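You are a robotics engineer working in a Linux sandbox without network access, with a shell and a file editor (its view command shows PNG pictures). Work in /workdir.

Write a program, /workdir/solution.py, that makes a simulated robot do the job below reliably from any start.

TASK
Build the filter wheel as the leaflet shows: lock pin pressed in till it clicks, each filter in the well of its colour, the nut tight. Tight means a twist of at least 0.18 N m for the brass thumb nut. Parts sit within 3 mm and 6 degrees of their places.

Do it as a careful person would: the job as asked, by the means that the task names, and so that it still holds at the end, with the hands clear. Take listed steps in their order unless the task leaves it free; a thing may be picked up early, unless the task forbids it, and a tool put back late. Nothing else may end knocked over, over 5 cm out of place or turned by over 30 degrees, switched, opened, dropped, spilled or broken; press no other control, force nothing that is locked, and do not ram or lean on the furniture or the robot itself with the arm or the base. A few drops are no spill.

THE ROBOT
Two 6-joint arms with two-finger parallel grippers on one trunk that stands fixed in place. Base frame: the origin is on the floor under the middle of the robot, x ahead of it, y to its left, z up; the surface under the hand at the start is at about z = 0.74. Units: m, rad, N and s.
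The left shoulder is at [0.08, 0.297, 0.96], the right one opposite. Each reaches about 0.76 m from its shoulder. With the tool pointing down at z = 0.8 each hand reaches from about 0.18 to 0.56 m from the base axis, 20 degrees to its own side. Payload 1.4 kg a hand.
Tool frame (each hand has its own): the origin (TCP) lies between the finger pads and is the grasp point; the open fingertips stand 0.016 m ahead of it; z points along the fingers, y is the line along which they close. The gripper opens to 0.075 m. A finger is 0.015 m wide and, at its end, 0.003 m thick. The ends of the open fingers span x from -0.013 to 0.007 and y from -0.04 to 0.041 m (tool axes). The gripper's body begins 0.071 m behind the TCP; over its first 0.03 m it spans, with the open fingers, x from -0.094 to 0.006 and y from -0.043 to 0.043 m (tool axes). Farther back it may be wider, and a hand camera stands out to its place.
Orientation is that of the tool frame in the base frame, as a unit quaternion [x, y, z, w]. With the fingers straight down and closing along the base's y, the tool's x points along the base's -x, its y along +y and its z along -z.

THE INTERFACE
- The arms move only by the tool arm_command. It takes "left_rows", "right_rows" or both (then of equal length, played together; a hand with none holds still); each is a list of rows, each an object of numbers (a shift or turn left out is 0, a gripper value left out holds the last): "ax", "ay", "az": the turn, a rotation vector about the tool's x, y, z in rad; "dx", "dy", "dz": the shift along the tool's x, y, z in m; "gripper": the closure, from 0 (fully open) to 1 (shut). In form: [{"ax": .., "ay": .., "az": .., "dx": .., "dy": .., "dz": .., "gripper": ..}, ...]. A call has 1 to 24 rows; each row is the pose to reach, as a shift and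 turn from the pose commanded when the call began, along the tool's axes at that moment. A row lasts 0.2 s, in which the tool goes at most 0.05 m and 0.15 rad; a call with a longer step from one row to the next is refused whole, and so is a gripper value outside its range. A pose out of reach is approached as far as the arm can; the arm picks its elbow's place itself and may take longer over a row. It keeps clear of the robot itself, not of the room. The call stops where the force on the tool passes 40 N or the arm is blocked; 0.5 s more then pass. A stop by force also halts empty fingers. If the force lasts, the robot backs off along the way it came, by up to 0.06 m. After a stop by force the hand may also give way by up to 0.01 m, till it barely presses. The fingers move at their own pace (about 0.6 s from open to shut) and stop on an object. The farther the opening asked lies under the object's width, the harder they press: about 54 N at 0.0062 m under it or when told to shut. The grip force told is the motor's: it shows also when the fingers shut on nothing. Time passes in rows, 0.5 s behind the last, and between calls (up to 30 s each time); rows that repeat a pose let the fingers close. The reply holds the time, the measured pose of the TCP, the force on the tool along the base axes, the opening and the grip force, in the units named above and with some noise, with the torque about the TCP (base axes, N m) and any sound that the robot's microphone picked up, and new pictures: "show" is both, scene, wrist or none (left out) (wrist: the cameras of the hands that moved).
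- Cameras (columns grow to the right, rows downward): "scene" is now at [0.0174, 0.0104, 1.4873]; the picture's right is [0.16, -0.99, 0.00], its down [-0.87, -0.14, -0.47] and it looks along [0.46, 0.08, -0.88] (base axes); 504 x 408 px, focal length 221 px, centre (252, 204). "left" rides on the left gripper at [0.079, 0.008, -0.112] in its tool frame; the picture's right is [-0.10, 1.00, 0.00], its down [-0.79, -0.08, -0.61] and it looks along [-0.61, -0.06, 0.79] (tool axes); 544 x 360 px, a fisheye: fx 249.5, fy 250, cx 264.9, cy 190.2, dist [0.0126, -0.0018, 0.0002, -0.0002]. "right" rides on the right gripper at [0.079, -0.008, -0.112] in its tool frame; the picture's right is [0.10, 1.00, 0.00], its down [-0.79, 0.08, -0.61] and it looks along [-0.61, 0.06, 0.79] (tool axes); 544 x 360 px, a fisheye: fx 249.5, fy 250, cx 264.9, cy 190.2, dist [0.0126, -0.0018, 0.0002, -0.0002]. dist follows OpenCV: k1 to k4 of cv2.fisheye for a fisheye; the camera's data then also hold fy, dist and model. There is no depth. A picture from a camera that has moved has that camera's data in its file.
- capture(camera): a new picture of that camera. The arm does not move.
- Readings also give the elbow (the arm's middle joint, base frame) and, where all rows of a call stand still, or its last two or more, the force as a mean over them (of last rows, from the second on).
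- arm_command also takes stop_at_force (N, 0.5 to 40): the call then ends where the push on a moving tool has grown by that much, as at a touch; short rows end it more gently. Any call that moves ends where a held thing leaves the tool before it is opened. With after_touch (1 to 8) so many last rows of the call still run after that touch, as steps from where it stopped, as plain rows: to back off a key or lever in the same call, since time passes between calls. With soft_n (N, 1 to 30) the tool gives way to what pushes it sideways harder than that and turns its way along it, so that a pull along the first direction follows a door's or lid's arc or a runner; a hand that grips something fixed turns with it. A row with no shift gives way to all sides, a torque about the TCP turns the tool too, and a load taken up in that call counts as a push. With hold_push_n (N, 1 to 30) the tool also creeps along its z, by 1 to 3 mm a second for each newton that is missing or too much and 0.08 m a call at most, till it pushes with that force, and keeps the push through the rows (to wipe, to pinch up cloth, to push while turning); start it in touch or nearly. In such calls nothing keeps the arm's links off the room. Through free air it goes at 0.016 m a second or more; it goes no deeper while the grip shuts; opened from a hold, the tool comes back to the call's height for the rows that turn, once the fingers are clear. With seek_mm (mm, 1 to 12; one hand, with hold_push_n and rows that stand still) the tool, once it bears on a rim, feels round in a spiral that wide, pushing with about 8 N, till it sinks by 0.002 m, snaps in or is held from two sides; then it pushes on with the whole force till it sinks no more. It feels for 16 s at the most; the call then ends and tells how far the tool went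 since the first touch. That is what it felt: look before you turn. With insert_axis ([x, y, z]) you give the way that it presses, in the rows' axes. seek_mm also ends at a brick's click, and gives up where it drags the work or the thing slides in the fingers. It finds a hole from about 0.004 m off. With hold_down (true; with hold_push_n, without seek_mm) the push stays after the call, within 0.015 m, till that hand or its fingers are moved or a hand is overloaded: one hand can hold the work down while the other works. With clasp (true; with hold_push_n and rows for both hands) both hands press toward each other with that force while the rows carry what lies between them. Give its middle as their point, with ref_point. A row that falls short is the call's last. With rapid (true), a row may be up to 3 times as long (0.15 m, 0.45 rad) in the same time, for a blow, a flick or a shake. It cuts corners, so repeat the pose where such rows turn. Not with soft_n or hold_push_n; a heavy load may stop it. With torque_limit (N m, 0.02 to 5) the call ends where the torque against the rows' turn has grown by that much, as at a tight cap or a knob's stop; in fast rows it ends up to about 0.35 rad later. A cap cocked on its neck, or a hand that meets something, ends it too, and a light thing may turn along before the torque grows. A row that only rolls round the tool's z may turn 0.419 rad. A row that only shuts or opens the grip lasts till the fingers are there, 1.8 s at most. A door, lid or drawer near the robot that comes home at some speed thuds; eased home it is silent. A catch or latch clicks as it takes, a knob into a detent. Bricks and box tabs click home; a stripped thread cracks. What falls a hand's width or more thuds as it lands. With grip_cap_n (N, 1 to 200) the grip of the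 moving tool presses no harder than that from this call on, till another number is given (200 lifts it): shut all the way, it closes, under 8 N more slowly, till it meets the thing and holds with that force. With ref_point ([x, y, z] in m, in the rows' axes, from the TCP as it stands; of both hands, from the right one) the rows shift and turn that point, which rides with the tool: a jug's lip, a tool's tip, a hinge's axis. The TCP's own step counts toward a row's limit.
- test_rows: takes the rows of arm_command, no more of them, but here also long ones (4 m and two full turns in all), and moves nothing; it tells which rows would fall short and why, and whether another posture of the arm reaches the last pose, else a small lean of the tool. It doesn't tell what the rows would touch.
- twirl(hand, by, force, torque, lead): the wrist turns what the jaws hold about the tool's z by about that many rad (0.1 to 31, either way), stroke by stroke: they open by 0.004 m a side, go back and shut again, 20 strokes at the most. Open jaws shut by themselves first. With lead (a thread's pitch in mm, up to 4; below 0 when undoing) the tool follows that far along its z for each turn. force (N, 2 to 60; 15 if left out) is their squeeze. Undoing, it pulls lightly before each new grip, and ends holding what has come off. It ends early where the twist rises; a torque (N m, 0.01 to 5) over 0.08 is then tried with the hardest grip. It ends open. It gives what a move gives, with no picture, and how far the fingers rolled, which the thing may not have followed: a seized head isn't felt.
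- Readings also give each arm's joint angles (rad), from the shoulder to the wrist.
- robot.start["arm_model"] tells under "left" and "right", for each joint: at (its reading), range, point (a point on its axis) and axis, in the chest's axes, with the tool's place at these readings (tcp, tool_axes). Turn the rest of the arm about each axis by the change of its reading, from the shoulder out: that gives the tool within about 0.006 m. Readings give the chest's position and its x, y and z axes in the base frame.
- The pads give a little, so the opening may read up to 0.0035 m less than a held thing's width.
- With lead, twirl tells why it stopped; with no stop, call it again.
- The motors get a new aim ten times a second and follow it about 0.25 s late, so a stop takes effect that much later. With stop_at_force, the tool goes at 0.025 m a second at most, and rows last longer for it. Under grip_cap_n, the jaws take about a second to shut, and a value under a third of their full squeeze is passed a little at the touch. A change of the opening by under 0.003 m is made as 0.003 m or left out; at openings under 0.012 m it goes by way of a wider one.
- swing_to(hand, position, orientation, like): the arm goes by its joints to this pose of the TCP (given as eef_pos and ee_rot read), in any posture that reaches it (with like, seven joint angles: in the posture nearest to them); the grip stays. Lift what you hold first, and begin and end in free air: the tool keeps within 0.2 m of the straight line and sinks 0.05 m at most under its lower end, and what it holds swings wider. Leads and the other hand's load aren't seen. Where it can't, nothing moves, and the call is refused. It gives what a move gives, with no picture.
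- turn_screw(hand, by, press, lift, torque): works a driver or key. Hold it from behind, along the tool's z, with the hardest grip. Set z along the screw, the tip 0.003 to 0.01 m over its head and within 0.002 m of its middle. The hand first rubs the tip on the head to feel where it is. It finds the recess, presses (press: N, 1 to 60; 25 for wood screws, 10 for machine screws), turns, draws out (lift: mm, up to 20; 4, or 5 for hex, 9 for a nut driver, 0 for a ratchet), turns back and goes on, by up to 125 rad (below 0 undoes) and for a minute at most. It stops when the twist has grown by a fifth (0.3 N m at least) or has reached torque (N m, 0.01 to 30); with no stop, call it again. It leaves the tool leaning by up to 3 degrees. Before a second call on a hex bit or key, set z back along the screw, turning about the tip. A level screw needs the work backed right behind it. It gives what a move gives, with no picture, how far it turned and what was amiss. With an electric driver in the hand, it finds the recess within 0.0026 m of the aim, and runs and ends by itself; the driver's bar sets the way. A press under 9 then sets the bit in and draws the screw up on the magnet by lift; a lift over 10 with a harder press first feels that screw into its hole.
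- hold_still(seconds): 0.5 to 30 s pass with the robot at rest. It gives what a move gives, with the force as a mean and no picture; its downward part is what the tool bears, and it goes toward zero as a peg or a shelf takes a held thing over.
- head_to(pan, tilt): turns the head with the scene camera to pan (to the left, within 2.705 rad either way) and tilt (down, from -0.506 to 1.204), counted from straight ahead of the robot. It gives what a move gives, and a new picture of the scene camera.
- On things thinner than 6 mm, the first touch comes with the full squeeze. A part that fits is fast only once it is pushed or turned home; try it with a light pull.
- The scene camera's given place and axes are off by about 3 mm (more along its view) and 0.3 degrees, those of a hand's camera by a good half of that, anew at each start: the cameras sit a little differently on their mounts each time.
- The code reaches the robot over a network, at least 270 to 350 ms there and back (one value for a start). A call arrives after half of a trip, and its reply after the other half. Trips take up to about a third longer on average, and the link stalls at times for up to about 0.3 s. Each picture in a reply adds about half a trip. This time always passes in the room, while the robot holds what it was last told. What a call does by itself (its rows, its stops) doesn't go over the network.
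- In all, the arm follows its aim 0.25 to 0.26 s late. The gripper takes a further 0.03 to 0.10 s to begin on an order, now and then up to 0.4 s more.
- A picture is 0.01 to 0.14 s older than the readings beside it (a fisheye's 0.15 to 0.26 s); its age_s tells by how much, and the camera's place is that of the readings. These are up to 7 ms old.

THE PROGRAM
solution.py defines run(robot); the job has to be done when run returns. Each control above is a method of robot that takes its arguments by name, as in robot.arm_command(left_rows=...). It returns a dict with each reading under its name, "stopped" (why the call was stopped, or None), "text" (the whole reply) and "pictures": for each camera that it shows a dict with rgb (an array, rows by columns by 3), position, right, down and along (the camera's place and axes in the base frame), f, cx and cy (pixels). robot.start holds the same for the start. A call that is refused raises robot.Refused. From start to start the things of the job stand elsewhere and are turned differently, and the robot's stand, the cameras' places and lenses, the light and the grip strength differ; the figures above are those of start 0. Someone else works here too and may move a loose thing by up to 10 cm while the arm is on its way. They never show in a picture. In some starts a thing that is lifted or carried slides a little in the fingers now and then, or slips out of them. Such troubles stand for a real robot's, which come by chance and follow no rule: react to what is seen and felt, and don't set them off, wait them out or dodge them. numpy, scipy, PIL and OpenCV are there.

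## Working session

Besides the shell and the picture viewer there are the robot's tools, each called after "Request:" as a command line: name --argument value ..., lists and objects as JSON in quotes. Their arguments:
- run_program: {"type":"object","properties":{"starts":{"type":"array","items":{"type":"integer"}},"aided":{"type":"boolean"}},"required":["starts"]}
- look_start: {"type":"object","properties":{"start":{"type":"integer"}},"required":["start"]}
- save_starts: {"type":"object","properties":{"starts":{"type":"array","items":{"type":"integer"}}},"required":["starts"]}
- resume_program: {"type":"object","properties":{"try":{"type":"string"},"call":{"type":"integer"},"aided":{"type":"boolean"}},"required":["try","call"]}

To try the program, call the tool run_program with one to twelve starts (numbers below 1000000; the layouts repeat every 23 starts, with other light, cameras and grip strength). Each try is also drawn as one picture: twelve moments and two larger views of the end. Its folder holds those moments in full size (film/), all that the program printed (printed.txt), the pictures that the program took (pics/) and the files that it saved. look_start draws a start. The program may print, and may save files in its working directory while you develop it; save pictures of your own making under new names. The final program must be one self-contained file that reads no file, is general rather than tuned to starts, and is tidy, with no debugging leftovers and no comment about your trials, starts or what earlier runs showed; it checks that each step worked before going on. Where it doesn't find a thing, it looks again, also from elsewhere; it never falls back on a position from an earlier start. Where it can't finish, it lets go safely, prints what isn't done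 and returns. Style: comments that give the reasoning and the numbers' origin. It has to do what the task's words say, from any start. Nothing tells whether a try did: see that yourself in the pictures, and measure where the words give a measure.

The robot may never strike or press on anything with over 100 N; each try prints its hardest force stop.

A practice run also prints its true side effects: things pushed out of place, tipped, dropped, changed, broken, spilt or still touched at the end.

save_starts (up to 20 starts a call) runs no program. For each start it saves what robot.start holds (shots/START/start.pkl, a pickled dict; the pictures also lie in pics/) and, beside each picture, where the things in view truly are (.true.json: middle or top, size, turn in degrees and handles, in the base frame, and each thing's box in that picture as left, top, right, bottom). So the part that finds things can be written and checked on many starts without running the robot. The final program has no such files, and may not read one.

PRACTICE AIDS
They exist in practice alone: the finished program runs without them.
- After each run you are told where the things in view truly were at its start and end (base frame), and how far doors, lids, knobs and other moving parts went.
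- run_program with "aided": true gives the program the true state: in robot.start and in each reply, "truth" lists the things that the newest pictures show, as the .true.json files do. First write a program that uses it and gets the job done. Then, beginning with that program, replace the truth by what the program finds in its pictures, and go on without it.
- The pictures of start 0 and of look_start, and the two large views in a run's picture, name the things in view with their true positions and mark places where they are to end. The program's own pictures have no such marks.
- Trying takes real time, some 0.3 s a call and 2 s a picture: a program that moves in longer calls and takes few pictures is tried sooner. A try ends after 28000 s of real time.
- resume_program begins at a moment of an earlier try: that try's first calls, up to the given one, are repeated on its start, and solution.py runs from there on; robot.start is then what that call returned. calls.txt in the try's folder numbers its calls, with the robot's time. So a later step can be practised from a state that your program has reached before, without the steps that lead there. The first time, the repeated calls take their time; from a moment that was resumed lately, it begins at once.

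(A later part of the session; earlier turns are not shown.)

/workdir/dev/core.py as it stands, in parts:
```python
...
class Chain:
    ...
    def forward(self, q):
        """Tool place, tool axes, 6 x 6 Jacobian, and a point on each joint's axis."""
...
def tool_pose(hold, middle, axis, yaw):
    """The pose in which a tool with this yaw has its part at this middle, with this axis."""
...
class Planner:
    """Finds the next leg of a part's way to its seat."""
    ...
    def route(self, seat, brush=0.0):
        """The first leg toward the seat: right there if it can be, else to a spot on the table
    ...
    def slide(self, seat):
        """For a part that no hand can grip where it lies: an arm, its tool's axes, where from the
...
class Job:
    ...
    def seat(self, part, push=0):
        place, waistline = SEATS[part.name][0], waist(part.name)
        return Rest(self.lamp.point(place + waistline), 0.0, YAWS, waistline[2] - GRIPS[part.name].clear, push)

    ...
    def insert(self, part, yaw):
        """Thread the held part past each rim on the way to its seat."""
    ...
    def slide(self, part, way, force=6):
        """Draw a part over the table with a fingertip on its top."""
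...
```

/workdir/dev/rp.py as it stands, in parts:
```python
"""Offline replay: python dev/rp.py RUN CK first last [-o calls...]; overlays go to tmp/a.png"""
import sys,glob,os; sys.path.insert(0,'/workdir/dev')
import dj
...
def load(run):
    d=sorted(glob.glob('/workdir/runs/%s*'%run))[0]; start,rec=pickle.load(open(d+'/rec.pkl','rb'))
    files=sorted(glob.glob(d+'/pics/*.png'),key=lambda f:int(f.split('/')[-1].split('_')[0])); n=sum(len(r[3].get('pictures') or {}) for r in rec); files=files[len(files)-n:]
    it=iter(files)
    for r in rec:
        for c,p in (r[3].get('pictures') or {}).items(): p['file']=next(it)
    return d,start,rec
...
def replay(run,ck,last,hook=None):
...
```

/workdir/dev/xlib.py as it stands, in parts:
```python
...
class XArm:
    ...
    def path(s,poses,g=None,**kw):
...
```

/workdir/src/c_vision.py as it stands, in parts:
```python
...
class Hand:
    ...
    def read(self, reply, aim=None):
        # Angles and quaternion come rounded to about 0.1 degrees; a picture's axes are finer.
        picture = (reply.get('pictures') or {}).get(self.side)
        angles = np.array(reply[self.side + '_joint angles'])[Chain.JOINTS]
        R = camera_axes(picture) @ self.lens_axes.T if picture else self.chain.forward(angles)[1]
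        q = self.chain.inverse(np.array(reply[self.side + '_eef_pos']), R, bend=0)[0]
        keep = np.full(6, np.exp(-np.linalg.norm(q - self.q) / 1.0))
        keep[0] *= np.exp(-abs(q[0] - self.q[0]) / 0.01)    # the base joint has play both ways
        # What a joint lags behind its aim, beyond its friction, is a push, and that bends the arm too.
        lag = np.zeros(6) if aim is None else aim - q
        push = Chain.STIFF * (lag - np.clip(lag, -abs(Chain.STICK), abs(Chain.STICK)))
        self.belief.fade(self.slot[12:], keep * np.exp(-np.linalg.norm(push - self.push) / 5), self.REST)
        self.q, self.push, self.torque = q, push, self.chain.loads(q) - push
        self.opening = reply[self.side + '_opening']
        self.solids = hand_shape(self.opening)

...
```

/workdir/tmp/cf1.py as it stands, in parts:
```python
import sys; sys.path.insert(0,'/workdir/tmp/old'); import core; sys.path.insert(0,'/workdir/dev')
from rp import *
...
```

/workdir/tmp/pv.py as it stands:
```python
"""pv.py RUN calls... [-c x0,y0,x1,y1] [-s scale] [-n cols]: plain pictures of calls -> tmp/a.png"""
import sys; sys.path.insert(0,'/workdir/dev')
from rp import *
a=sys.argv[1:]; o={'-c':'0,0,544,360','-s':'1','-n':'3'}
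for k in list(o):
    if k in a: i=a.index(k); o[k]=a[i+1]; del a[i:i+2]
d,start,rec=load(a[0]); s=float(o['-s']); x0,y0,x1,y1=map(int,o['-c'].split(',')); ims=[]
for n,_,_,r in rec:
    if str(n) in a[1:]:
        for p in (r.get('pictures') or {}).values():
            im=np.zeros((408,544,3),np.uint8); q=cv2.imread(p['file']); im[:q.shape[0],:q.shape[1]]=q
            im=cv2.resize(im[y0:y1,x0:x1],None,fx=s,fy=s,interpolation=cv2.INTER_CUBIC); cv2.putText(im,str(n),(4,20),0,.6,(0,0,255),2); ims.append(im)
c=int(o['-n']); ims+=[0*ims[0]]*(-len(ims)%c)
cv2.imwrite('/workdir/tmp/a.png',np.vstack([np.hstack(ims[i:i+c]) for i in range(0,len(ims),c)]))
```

```bash
cd /workdir; ./L 039_start37 | sed -n '1,/STEP diffuser/p' | cut -c1-130;  ./L 039_start37 | sed -n '/STEP blue/,/STEP green/p' | cut -c1-150
```

```text
STEP collar #3 err [-9.  5. -0.]
 grip left merit 1.8 tilt 0>0 to [ 0.5  -0.01  0.78]
  held #9 lean 20 open 22.6 agr 0.72 err [-6.4  5.1 -0.6] tilt 1 true 0
  above #15 bel [-5.2 -8.1 73. ] t0 true [-6. -9. 73.] t1 agr 0.75 lamp 0.90
  lower #16 bel [-4.  -5.4 65. ] t1 true [-4. -6. 66.] t0 agr 0.75 lamp 0.91
  above #19 bel [ -8.3 -11.4  70. ] t0 true [ -9. -12.  70.] t1 agr 0.75 lamp 0.90
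  lower #20 bel [ -8.7 -13.3  52. ] t2 true [ -9. -14.  52.] t3 agr 0.68 lamp 0.91
  above #23 bel [ -7.5 -11.   72. ] t0 true [ -8. -12.  72.] t1 agr 0.74 lamp 0.90
  lower #24 bel [ -9.4 -12.8  47.9] t2 true [-10. -13.  48.] t3 agr 0.68 lamp 0.90
  above #27 bel [ -9.4 -12.6  66.2] t0 true [-10. -13.  66.] t2 agr 0.73 lamp 0.90
  lower #28 bel [-6.8 -8.5 65.4] t1 true [-7. -9. 66.] t1 agr 0.77 lamp 0.90
  above #31 bel [-11.  -13.7  71.6] t0 true [-11. -14.  72.] t2 agr 0.72 lamp 0.90
  lower #32 bel [-12.8 -13.9  47.5] t2 true [-13. -14.  48.] t3 agr 0.69 lamp 0.90
  above #35 bel [ -7.  -14.   71.9] t0 true [ -7. -14.  72.] t2 agr 0.75 lamp 0.89
  lower #36 bel [-10.4 -16.9  46.1] t2 true [-11. -17.  46.] t3 agr 0.70 lamp 0.89
  above #39 bel [ -8.3 -14.9  70.2] t0 true [ -9. -15.  70.] t2 agr 0.72 lamp 0.89
  lower #40 bel [-11.6 -15.1  45.1] t2 true [-12. -15.  45.] t3 agr 0.72 lamp 0.90
  above #43 bel [ -8.4 -14.2  72.4] t0 true [ -9. -14.  73.] t2 agr 0.73 lamp 0.90
  lower #44 bel [-11.2 -16.7  47.4] t2 true [-11. -17.  48.] t3 agr 0.70 lamp 0.90
>> Setback: the collar stays on a rim
RECOVER #44 the collar stays on a rim
  above #49 bel [-142.9    3.4   -9.9] t1 true [-143.    3.  -10.] t2 agr 0.74 lamp 0.83
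  lower #50 bel [-147.5    3.1  -38.1] t0 true [-147.    3.  -37.] t2 agr 0.73 lamp 0.84
STEP collar #57 err [-9.  5. -1.]
 grip left merit 1.7 tilt 0>0 to [ 0.5  -0.01  0.78]
  held #63 lean 30 open 22.4 agr 0.74 err [-8.5  4.8 -0.9] tilt 0 true 0
  above #67 bel [-0.  -0.6 73.4] t0 true [-0. -1. 73.] t1 agr 0.78 lamp 0.85
  lower #68 bel [-1.6 -1.9 56.3] t1 true [-2. -2. 56.] t1 agr 0.77 lamp 0.86
  above #69 bel [ 1.3 -1.2 57.8] t0 true [ 1. -1. 58.] t1 agr 0.79 lamp 0.86
  lower #70 bel [-0.3 -0.3 40.3] t0 true [ 0.  0. 40.] t1 agr 0.71 lamp 0.88
  above #70 bel [-0.3 -0.3 40.3] t0 true [ 0.  0. 40.] t1 agr 0.71 lamp 0.88
  lower #71 bel [-0.5 -0.3 -0.1] t1 true [0. 0. 0.] t1 agr 0.51 lamp 0.85
  seated collar True 0.60 #74 bel [-0.3 -0.3 -0.5] t0 true [0. 0. 0.] t0 agr 0.60 lamp 0.86
STEP diffuser #74 err [-9.  6. -1.]
STEP blue #211 err [-9.  4. -2.]
 SLIDE left [-1.04 -5.91 -0.  ] [0.01 0.04 0.  ] {'c': array([ 0.67, -0.  ,  0.75]), 'yaw': -174.0, 'tilt': 0, 'z': [0.74, 0.756]}
  slid [-7.8  3.7 -1.6] {'c': array([0.67, 0.  , 0.75]), 'yaw': -175.0, 'tilt': 0, 'z': [0.74, 0.756]}
STEP blue #221 err [-8.  4. -2.]
 SLIDE left [-1.04 -5.91 -0.  ] [0.01 0.04 0.  ] {'c': array([0.67, 0.  , 0.75]), 'yaw': -175.0, 'tilt': 0, 'z': [0.74, 0.756]}
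  slid [-7.6  3.7 -1.6] {'c': array([0.67, 0.  , 0.75]), 'yaw': -176.0, 'tilt': 0, 'z': [0.74, 0.756]}
STEP blue #232 err [-8.  4. -2.]
 SLIDE right [ 1.04  5.91 -0.  ] [-0.01 -0.04  0.  ] {'c': array([0.67, 0.  , 0.75]), 'yaw': -176.0, 'tilt': 0, 'z': [0.74, 0.756]}
  slid [-8.4  3.8 -1.5] {'c': array([ 0.67, -0.01,  0.75]), 'yaw': -176.0, 'tilt': 0, 'z': [0.74, 0.756]}
STEP blue #245 err [-8.  4. -2.]
 SLIDE left [-1.04 -5.91 -0.  ] [0.01 0.04 0.  ] {'c': array([ 0.67, -0.01,  0.75]), 'yaw': -176.0, 'tilt': 0, 'z': [0.74, 0.756]}
  slid [-8.2  3.2 -1.7] {'c': array([ 0.66, -0.02,  0.75]), 'yaw': -176.0, 'tilt': 0, 'z': [0.74, 0.756]}
STEP blue #258 err [-8.  3. -2.]
 grip right merit 0.6 tilt 0>0 to [0.53 0.04 0.8 ]
  held #269 lean 53 open 31.0 agr -1.00 err [-7.9  5.4  0.2] tilt 3 true 0
  confirm #274 lamp 0.67 [-8.5  4.3 -1.7]
  above #275 bel [-0.2 -0.4 12.8] t0 true [ 0.  -1.  12.8] t5 agr -1.00 lamp 0.70
  lower #276 bel [-0.2  0.   1.6] t0 true [0.  0.  0.8] t5 agr -1.00 lamp 0.76
  seated blue False 0.00 #279 bel [-0.  0.  0.] t0 true [ 0.   0.  -0.2] t0 agr -1.00 lamp 0.73
>> Setback: the blue is not where it was
RECOVER #279 the blue is not where it was
 LOCATE blue {'c': array([0.54, 0.04, 0.8 ]), 'yaw': 174.0, 'tilt': 0, 'z': [0.796, 0.812]}
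 located [-8.4  4.1 -1.4] tilt 1 {'c': array([0.54, 0.04, 0.8 ]), 'yaw': 174.0, 'tilt': 0, 'z': [0.796, 0.812]}
STEP green #287 err [-10.   4.  -2.]
```

```bash
cd /workdir; ./L 039_start37 -a | sed -n '/held #9/,/lower #20/p' | cut -c1-260; python3 - <<'E'
import pickle,numpy as np
o=pickle.load(open('/workdir/tmp/cfa.pkl','rb'))+pickle.load(open('/workdir/tmp/cfb.pkl','rb'))
for n in ('collar','diffuser','turret','pin','cell','keeper','washer','nut'):
    r=[x for x in o if (x[2]==n or n=='cell' and x[2] in 'purple blue green yellow orange red') and x[5]<20]
    print(n,len(r),'agr',np.percentile([x[3] for x in r],[0,10,50]).round(2),'shows',np.percentile([x[4] for x in r],[0,10,50]).round(2),sorted(r,key=lambda x:x[4])[:3])
print([x for x in o if x[5]>=20])
E
```

```text
  held #9 lean 20 open 22.6 agr 0.72 err [-6.4  5.1 -0.6] tilt 1 true 0
  #10  left=8 t 40.7 F [0.4, 0.5, -0.6] open 0.0226 53.9  
  #11  left=4 t 42.9 F [-0.1, -0.1, -0.2] open 0.0226 54.1  
  #12  left=24 t 48.6 F [-1.6, 1.9, -0.5] open 0.0226 53.5  
  #13  left=15 t 53.0 F [0.7, -0.4, 0.3] open 0.0226 54.2  
  #14  left=15 t 57.4 F [0.8, 0.1, -0.2] open 0.0226 53.9  
  #15  left=15 t 61.8 F [-1.4, 0.3, -0.7] open 0.0224 54.3  
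  above #15 bel [-5.2 -8.1 73. ] t0 true [-6. -9. 73.] t1 agr 0.75 lamp 0.90
  #16  left=22 t 67.5 F [1.5, -0.8, 4.8] open 0.0224 54.0  
  lower #16 bel [-4.  -5.4 65. ] t1 true [-4. -6. 66.] t0 agr 0.75 lamp 0.91
  #17  left=15 t 71.8 F [0.4, -0.9, 0.1] open 0.0224 53.9  
  #18  left=15 t 76.2 F [-0.1, 0.2, -0.2] open 0.0224 53.9  
  #19  left=15 t 80.5 F [0.0, 0.5, -0.3] open 0.0224 54.0  
  above #19 bel [ -8.3 -11.4  70. ] t0 true [ -9. -12.  70.] t1 agr 0.75 lamp 0.90
  #20  left=22 t 86.2 F [-0.4, 1.2, -0.5] open 0.0224 53.8  
  lower #20 bel [ -8.7 -13.3  52. ] t2 true [ -9. -14.  52.] t3 agr 0.68 lamp 0.91
collar 18 agr [0.76 0.77 0.82] shows [0.76 0.77 0.82] [('23', 6, 'collar', 0.76, 0.76, 4), ('30', 6, 'collar', 0.76, 0.76, 2), ('25', 6, 'collar', 0.78, 0.78, 8)]
diffuser 16 agr [0.77 0.78 0.84] shows [0.74 0.78 0.8 ] [('24', 24, 'diffuser', 0.77, 0.74, 1), ('37', 77, 'diffuser', 0.8, 0.78, 11), ('23', 34, 'diffuser', 0.88, 0.78, 4)]
turret 16 agr [0.82 0.82 0.84] shows [0.82 0.84 0.85] [('25', 44, 'turret', 0.83, 0.82, 6), ('29', 53, 'turret', 0.82, 0.83, 4), ('25', 43, 'turret', 0.82, 0.84, 6)]
pin 58 agr [0.66 0.74 0.82] shows [0.52 0.67 0.79] [('29', 136, 'pin', 0.73, 0.52, 3), ('29', 135, 'pin', 0.75, 0.53, 3), ('31', 83, 'pin', 0.66, 0.6, 2)]
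cell 106 agr [0.77 0.85 0.9 ] shows [0.71 0.84 0.9 ] [('23', 181, 'green', 0.89, 0.71, 1), ('37', 264, 'blue', 0.85, 0.75, 10), ('37', 265, 'blue', 0.86, 0.77, 10)]
keeper 16 agr [0.83 0.87 0.93] shows [0.83 0.87 0.92] [('24', 248, 'keeper', 0.83, 0.83, 2), ('24', 247, 'keeper', 0.87, 0.87, 2), ('29', 268, 'keeper', 0.87, 0.87, 4)]
washer 21 agr [0.7  0.75 0.8 ] shows [0.54 0.68 0.75] [('26', 277, 'washer', 0.7, 0.54, 2), ('29', 291, 'washer', 0.75, 0.54, 3), ('29', 290, 'washer', 0.76, 0.68, 3)]
nut 16 agr [0.79 0.8  0.82] shows [0.78 0.8  0.82] [('29', 311, 'nut', 0.79, 0.78, 3), ('29', 310, 'nut', 0.79, 0.79, 3), ('30', 320, 'nut', 0.81, 0.81, 3)]
[('23', 26, 'diffuser', 0.63, 0.59, 682), ('29', 27, 'diffuser', 0.74, 0.72, 342)]
```

```bash
cd /workdir; cat > tmp/e12.py <<'E'
import sys; sys.path.insert(0,'/workdir/tmp/old'); import core; sys.path.insert(0,'/workdir/dev')
from rp import *
tk=Arm.take
def take(a,r):
    tk(a,r)
    if dj.R.n>=int(sys.argv[4]):
        print('#%d'%dj.R.n,a.side,'q',a.hand.q.round(3),'aim-q',((a.aim-a.hand.q)*1e3).round(),'droop',(a.droop*1e3).round(),'lagxyz',((a.chain.forward(a.aim)[0]-a.chain.forward(a.hand.q)[0])*1e3).round(),'ang',r[a.side+'_joint angles'][2],'elbow',r[a.side+'_elbow'],file=sys.stderr)
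Arm.take=take
np.set_printoptions(precision=3)
job,R=replay(sys.argv[1],int(sys.argv[2]),int(sys.argv[3]))
print(job.arm.chain.low,job.arm.chain.high,job.arm.chain.shoulder)
E
OMP_NUM_THREADS=1 python3 tmp/e12.py 039_start37 3 24 9 2>&1 | cut -c1-230; python3 - <<'E'
import pickle
s,rec=pickle.load(open('/workdir/runs/039_start37/rec.pkl','rb'))
print([r for r in rec if r[0]==19][0][3]['text'][:900])
E
```

```text
#9 left q [-0.319  0.928  1.384  0.512  1.572  0.018] aim-q [ 1.  1. -4.  4. -1.  1.] droop [0. 0. 0. 0. 0. 0.] lagxyz [ 1. -1.  0.] ang 0.0 elbow [0.2798, 0.3729, 1.1181]
#10 left q [-0.319  0.885  1.355  0.589  1.571  0.018] aim-q [  0. -15.   1.   4.   0.   0.] droop [0. 0. 0. 0. 0. 0.] lagxyz [1. 0. 7.] ang 0.0 elbow [0.2729, 0.3699, 1.1269]
#11 left q [-0.319  0.884  1.352  0.601  1.573  0.017] aim-q [ -0. -12.  -5.   4.  -2.   0.] droop [0. 0. 0. 0. 0. 0.] lagxyz [3. 1. 7.] ang 0.0 elbow [0.273, 0.3699, 1.1279]
#12 left q [0.588 1.06  0.607 1.182 1.576 0.058] aim-q [  5.   6. -10.  -0.   2.   0.] droop [0. 0. 0. 0. 0. 0.] lagxyz [ 0. -3.  0.] ang 0.0 elbow [0.268, 0.161, 1.0891]
#13 left q [0.595 1.105 0.586 1.16  1.576 0.065] aim-q [ 0. -5.  2. -5. -0.  1.] droop [0. 0. 0. 0. 0. 0.] lagxyz [ 1. -1.  2.] ang 0.0 elbow [0.272, 0.1571, 1.079]
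#14 left q [0.593 1.101 0.591 1.151 1.571 0.065] aim-q [ 0. -4.  2. -6.  1. -0.] droop [ 0. -2.  4. -4. -0.  0.] lagxyz [ 1. -1.  2.] ang 0.0 elbow [0.272, 0.1572, 1.0801]
#15 left q [0.592 1.095 0.599 1.143 1.57  0.065] aim-q [-1.  1. -6.  0. -1. -1.] droop [ 0. -2.  3. -5.  1. -0.] lagxyz [ 1. -0.  1.] ang 0.0 elbow [0.271, 0.1578, 1.0811]
#16 left q [0.589 1.119 0.588 1.133 1.566 0.063] aim-q [ 0. 28.  6. -4. -1.  1.] droop [-1.  4. -5.  1. -1. -1.] lagxyz [ -3.   2. -16.] ang 0.0 elbow [0.274, 0.1568, 1.0751]
#17 left q [0.586 1.105 0.598 1.152 1.564 0.065] aim-q [  1.  -2. -12.   7.  -1.  -1.] droop [-1.  4. -5.  1. -1. -1.] lagxyz [ 1. -1.  4.] ang 0.0 elbow [0.2731, 0.1581, 1.078]
#18 left q [0.589 1.103 0.58  1.177 1.561 0.064] aim-q [-0. -3.  1. -5. -1. -1.] droop [  1.   1. -10.   8.  -1.  -1.] lagxyz [ 1. -1.  1.] ang 0.0 elbow [0.2731, 0.158, 1.0789]
#19 left q [0.586 1.097 0.606 1.153 1.557 0.061] aim-q [  1.   2. -12.   5.   2.   2.] droop [-0. -0.  2. -4. -1. -1.] lagxyz [ 1. -1.  2.] ang 0.0 elbow [0.2718, 0.159, 1.08]
#20 left q [0.589 1.129 0.613 1.139 1.563 0.066] aim-q [ -1.  19. -24.   8.  -2.   0.] droop [  1.   5. -11.   6.   2.   2.] lagxyz [ 1. -1. -3.] ang 0.0 elbow [0.2751, 0.156, 1.0731]
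#21 left q [0.588 1.098 0.608 1.147 1.56  0.067] aim-q [  0.   6. -27.  12.   1.  -2.] droop [  1.   5. -11.   6.   2.   2.] lagxyz [ 2. -1.  4.] ang 0.0 elbow [0.272, 0.1579, 1.0801]
#22 left q [0.587 1.116 0.557 1.18  1.56  0.064] aim-q [-0. -6. 10. -9. -2. -1.] droop [  0.   9. -26.  13.   1.  -2.] lagxyz [ 0. -1.  1.] ang 0.0 elbow [0.2741, 0.1573, 1.0761]
#23 left q [0.585 1.106 0.581 1.168 1.555 0.064] aim-q [  1. -10.  23. -16.  -0.  -2.] droop [-0. -4. 11. -8. -2. -1.] lagxyz [-0. -0. -1.] ang 0.0 elbow [0.2729, 0.159, 1.078]
#24 left q [0.585 1.129 0.63  1.122 1.555 0.063] aim-q [ 0.  7. -4.  0.  2. -1.] droop [  1.  -7.  24. -15.   0.  -2.] lagxyz [ 0.  0. -3.] ang 0.0 elbow [0.275, 0.157, 1.073]
[-2.583 -1.536  0.035 -1.536  0.035 -2.059] [3.019 2.059 2.75  1.536 3.107 2.059] [0.06  0.3   0.919]
t: 80.5
left_eef_pos: [0.4997, 0.0021, 0.8647]
left_ee_rot: [0.258, 0.956, -0.052, 0.132]
left_ft_force: [0.0, 0.5, -0.3]
left_mean force: [-1.02, 0.54, -0.49]
left_ft_torque: [-0.03, 0.0, 0.02]
left_opening: 0.0224
left_finger_force: 54.0
left_joint angles: [0.586, 1.098, 0.0, 0.604, 1.155, 1.559, 0.061]
left_elbow: [0.2718, 0.159, 1.08]
right_eef_pos: [0.235, -0.5077, 1.0033]
right_ee_rot: [0.42, 0.907, -0.004, 0.007]
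right_ft_force: [0.2, -0.2, 0.5]
right_mean force: [-0.52, 0.01, -0.28]
right_ft_torque: [0.0, 0.01, 0.01]
right_opening: 0.075
right_finger_force: 0.0
right_joint angles: [-0.869, 0.155, 0.0, 1.564, 1.408, 1.573, -0.002]
right_elbow: [0.099, -0.3461, 1.2208]
left joints allow a turn about the tool's z of: [2.094, -1.92]
chest position: [-0.0001, 0.0001, 0.96]
chest axes: [[1.0, 0.0, 0.0], [0.0, 1.0, 0.0], [0.0, 0.0, 1.0]]
head pan, tilt: [0.148, 0.998]
```

```bash
cd /workdir; python3 tmp/st1.py 038 | tail -5; python3 tmp/st1.py 039; python3 tmp/pv.py 039_start37 269 275 279 -c 0,0,544,360 -s 1 -n 3; cp tmp/a.png tmp/b.png;  python3 tmp/pv.py 039_start26 145 146 149 -c 0,0,544,360 -s 1 -n 3; python3 -c "
import cv2,numpy as np
a,b=cv2.imread('tmp/b.png'),cv2.imread('tmp/a.png'); cv2.imwrite('tmp/a.png',np.vstack([a,b]))"; ./L 039_start26 | sed -n '/STEP blue/,/STEP green/p' | cut -c1-150
```

```text
-60 5 25 lag [1.3 2.2 2.5] err [0.6 1.  1.5] tot [1.2 2.5 3.2]
5 25 40 lag [1.9 3.4 7.7] err [0.6 1.1 1.6] tot [1.9 3.8 7.2]
25 35 31 lag [1.5 3.3 7.3] err [0.6 1.  2.8] tot [1.9 3.4 6.9]
35 45 39 lag [1.8 2.7 5.6] err [0.8 1.5 5.2] tot [2.  3.  7.5]
45 70 13 lag [2.3 2.9 4.9] err [0.9 1.2 3. ] tot [2.6 3.2 7.2]
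039_start23   l n9 lag [ 0.  -0.2] sd 0.5 | err rms 0.7   r n3 lag [ 0.2 -1. ] sd 0.7 | err rms 2.0
039_start24   l n11 lag [-0.4 -0.6] sd 0.4 | err rms 0.8   r n1 lag [-0.4 -0.4] sd 0.0 | err rms 0.8
039_start25   l n8 lag [ 0.  -0.2] sd 0.6 | err rms 0.8   r n4 lag [-0.1 -0. ] sd 0.4 | err rms 2.2
039_start26   l n5 lag [0.2 0.1] sd 0.5 | err rms 0.8   r n7 lag [ 0.  -0.2] sd 0.6 | err rms 0.7
039_start29   l n6 lag [-0.2  0. ] sd 1.0 | err rms 0.8   r n6 lag [ 0.1 -0.5] sd 0.8 | err rms 0.6
039_start30   l n10 lag [-0.  -0.2] sd 0.5 | err rms 0.7   r n2 lag [ 0.7 -0.2] sd 0.7 | err rms 1.1
039_start31   l n8 lag [-0.  -0.5] sd 0.4 | err rms 0.6   r n4 lag [-0.3 -0.1] sd 0.3 | err rms 0.9
039_start37   l n5 lag [-1.3 -1.4] sd 2.7 | err rms 0.8   r n8 lag [ 0.4 -0.5] sd 0.4 | err rms 0.8
-60 5 21 lag [0.8 1.  1.1] err [0.7 1.2 1.4] tot [1.  1.2 1.4]
5 25 27 lag [0.8 1.3 9.6] err [0.6 1.2 1.5] tot [ 1.   1.5 10.8]
25 35 18 lag [0.7 1.4 2.1] err [0.6 1.3 1.5] tot [1.1 1.5 1.7]
35 45 18 lag [0.8 1.3 1.9] err [0.8 1.2 1.6] tot [0.9 1.8 1.9]
45 70 13 lag [0.8 2.  2.3] err [0.6 2.8 4. ] tot [1.3 3.  3.5]
STEP blue #131 err [ 4. -1.  2.]
 grip right merit 0.8 tilt 0>0 to [0.55 0.12 0.81]
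  held #139 lean 53 open 30.9 agr 0.74 err [ 2.4 -1.   2.4] tilt 5 true 0
  confirm #145 lamp 0.67 [4.2 0.  1. ]
  above #145 bel [ 1.  -1.  11.4] t0 true [ 0.4 -1.   9.8] t2 agr -1.00 lamp 0.67
  lower #146 bel [-0.1 -0.6  1.6] t0 true [0.5 0.  0.8] t2 agr -1.00 lamp 0.71
  seated blue False 0.00 #149 bel [0. 0. 0.] t0 true [ 0.4 -1.  -0.2] t0 agr -1.00 lamp 0.73
>> Setback: the blue is not where it was
RECOVER #149 the blue is not where it was
 LOCATE blue {'c': array([0.55, 0.12, 0.8 ]), 'yaw': 91.0, 'tilt': 0, 'z': [0.796, 0.812]}
 located [ 4.9 -0.1  1.2] tilt 1 {'c': array([0.55, 0.12, 0.8 ]), 'yaw': 91.0, 'tilt': 0, 'z': [0.796, 0.812]}
STEP green #158 err [ 1. -1.  1.]
```

View /workdir/tmp/a.png

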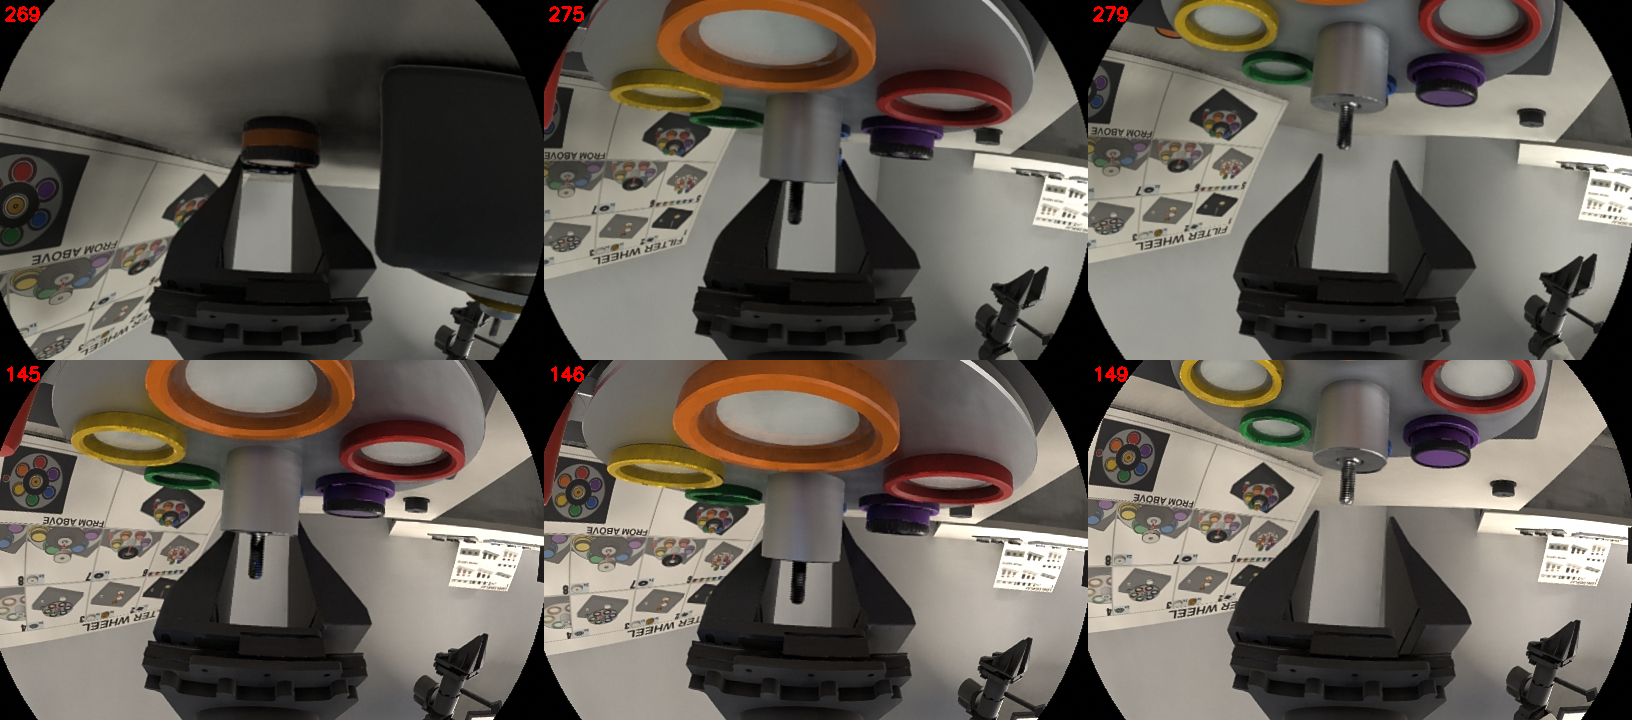

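```bash
cd /workdir; ./L 039_start37 -a | sed -n '/STEP blue #211/,/STEP blue #258/p' | grep -E "^  #" | grep -E "open 0.0 " | cut -c1-90; cat > tmp/e13.py <<'E'
import sys; sys.path.insert(0,'/workdir/dev')
from rp import *
def show(job,name):
    part=job.parts[name]; seat=job.seat(part); P=Planner(job.arms,part); leg=P.route(seat) or P.route(seat,.0025)
    if leg is None:
        w=P.slide(seat); print(' none; slide',w and (w[0].side,'lean %.0f'%np.degrees(np.arccos(-w[1][2,2])),w[1].round(2).tolist(),w[2:])); return
    p,R=tool_pose(leg.hold,leg.start.middle,EZ,leg.start_yaw); print(' ',leg.arm.side,'%.2f'%leg.merit,'lean %.0f'%np.degrees(np.arccos(-R[2,2])),leg.end is seat)
for run,ck in(('039_start37',211),('038_start14',180),('039_start26',131)):
    job,T=pickle.load(open('/workdir/runs/%s/ck%d.pkl'%(run,ck),'rb'))
    for a in job.arms: a.droop=np.zeros(6)
    print(run); show(job,'blue')
    for n in('green','yellow','orange','red'): job.fix(job.parts[n])
    show(job,'blue')
E
OMP_NUM_THREADS=1 python3 tmp/e13.py; python3 tmp/pv.py 039_start37 215 218 229 242 255 258 -c 150,70,400,270 -s 1.8
```

```text
  #216  left=4 t 795.5 F [0.0, -1.0, 0.7] open 0.0 41.6  
  #217  left=24 t 801.2 F [0.5, 1.2, 5.9] open 0.0 41.3  
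  #218  left=4 t 802.8 F [-0.2, 0.3, 5.9] open 0.0 41.3  
  #219  left=11 t 806.2 F [1.2, -0.8, 4.7] open 0.0 41.7  
  #220  left=11 t 809.3 F [0.5, 0.2, 0.5] open 0.0 41.4  
  #227  left=4 t 840.1 F [1.2, -0.9, -0.1] open 0.0 41.7  
  #228  left=24 t 845.8 F [-4.4, 2.1, 7.1] open 0.0 41.1  
  #229  left=4 t 847.5 F [-0.1, 0.8, 5.9] open 0.0 41.4  
  #230  left=11 t 850.9 F [-2.1, 0.4, 5.6] open 0.0 41.6  
  #231  left=10 t 853.8 F [-0.5, -0.5, -0.6] open 0.0 41.4  
  #240  right=4 t 890.1 F [-1.1, -0.9, 0.6] open 0.0 37.8  
  #241  right=24 t 895.8 F [-6.1, -3.1, 7.3] open 0.0 38.0  
  #242  right=5 t 897.6 F [0.7, 0.4, 6.4] open 0.0 37.9  
  #243  right=11 t 901.1 F [1.8, 2.5, 4.0] open 0.0 37.5  
  #244  right=11 t 904.2 F [-0.9, -0.5, 0.4] open 0.0 37.9  
  #253  left=4 t 941.9 F [-0.4, -0.3, 0.2] open 0.0 39.8  
  #254  left=24 t 947.6 F [-3.4, 1.0, 5.3] open 0.0 39.7  
  #255  left=4 t 949.3 F [-0.3, 0.7, 5.3] open 0.0 39.5  
  #256  left=11 t 952.7 F [1.5, -2.5, 3.1] open 0.0 39.6  
  #257  left=9 t 955.4 F [0.8, -1.0, -0.7] open 0.0 39.6  
039_start37
 none; slide ('left', 'lean 45', [[0.38, 0.78, 0.49], [0.85, -0.1, -0.51], [-0.35, 0.61, -0.71]], (array([-0.  , -0.01, -0.  ]), array([0.01, 0.04, 0.  ])))
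 none; slide ('right', 'lean 45', [[-0.45, 0.63, 0.63], [0.89, 0.32, 0.32], [-0.0, 0.71, -0.71]], (array([ 0.  ,  0.01, -0.  ]), array([-0.01, -0.04,  0.  ])))
038_start14
 none; slide ('left', 'lean 45', [[0.37, 0.79, 0.49], [0.86, -0.09, -0.51], [-0.35, 0.61, -0.71]], (array([-0.  , -0.01, -0.  ]), array([0.01, 0.04, 0.  ])))
 none; slide ('right', 'lean 45', [[-0.44, 0.63, 0.63], [0.9, 0.31, 0.31], [-0.0, 0.71, -0.71]], (array([ 0.  ,  0.01, -0.  ]), array([-0.01, -0.04,  0.  ])))
039_start26
  right 0.82 lean 53 True
  right 0.82 lean 53 True
```

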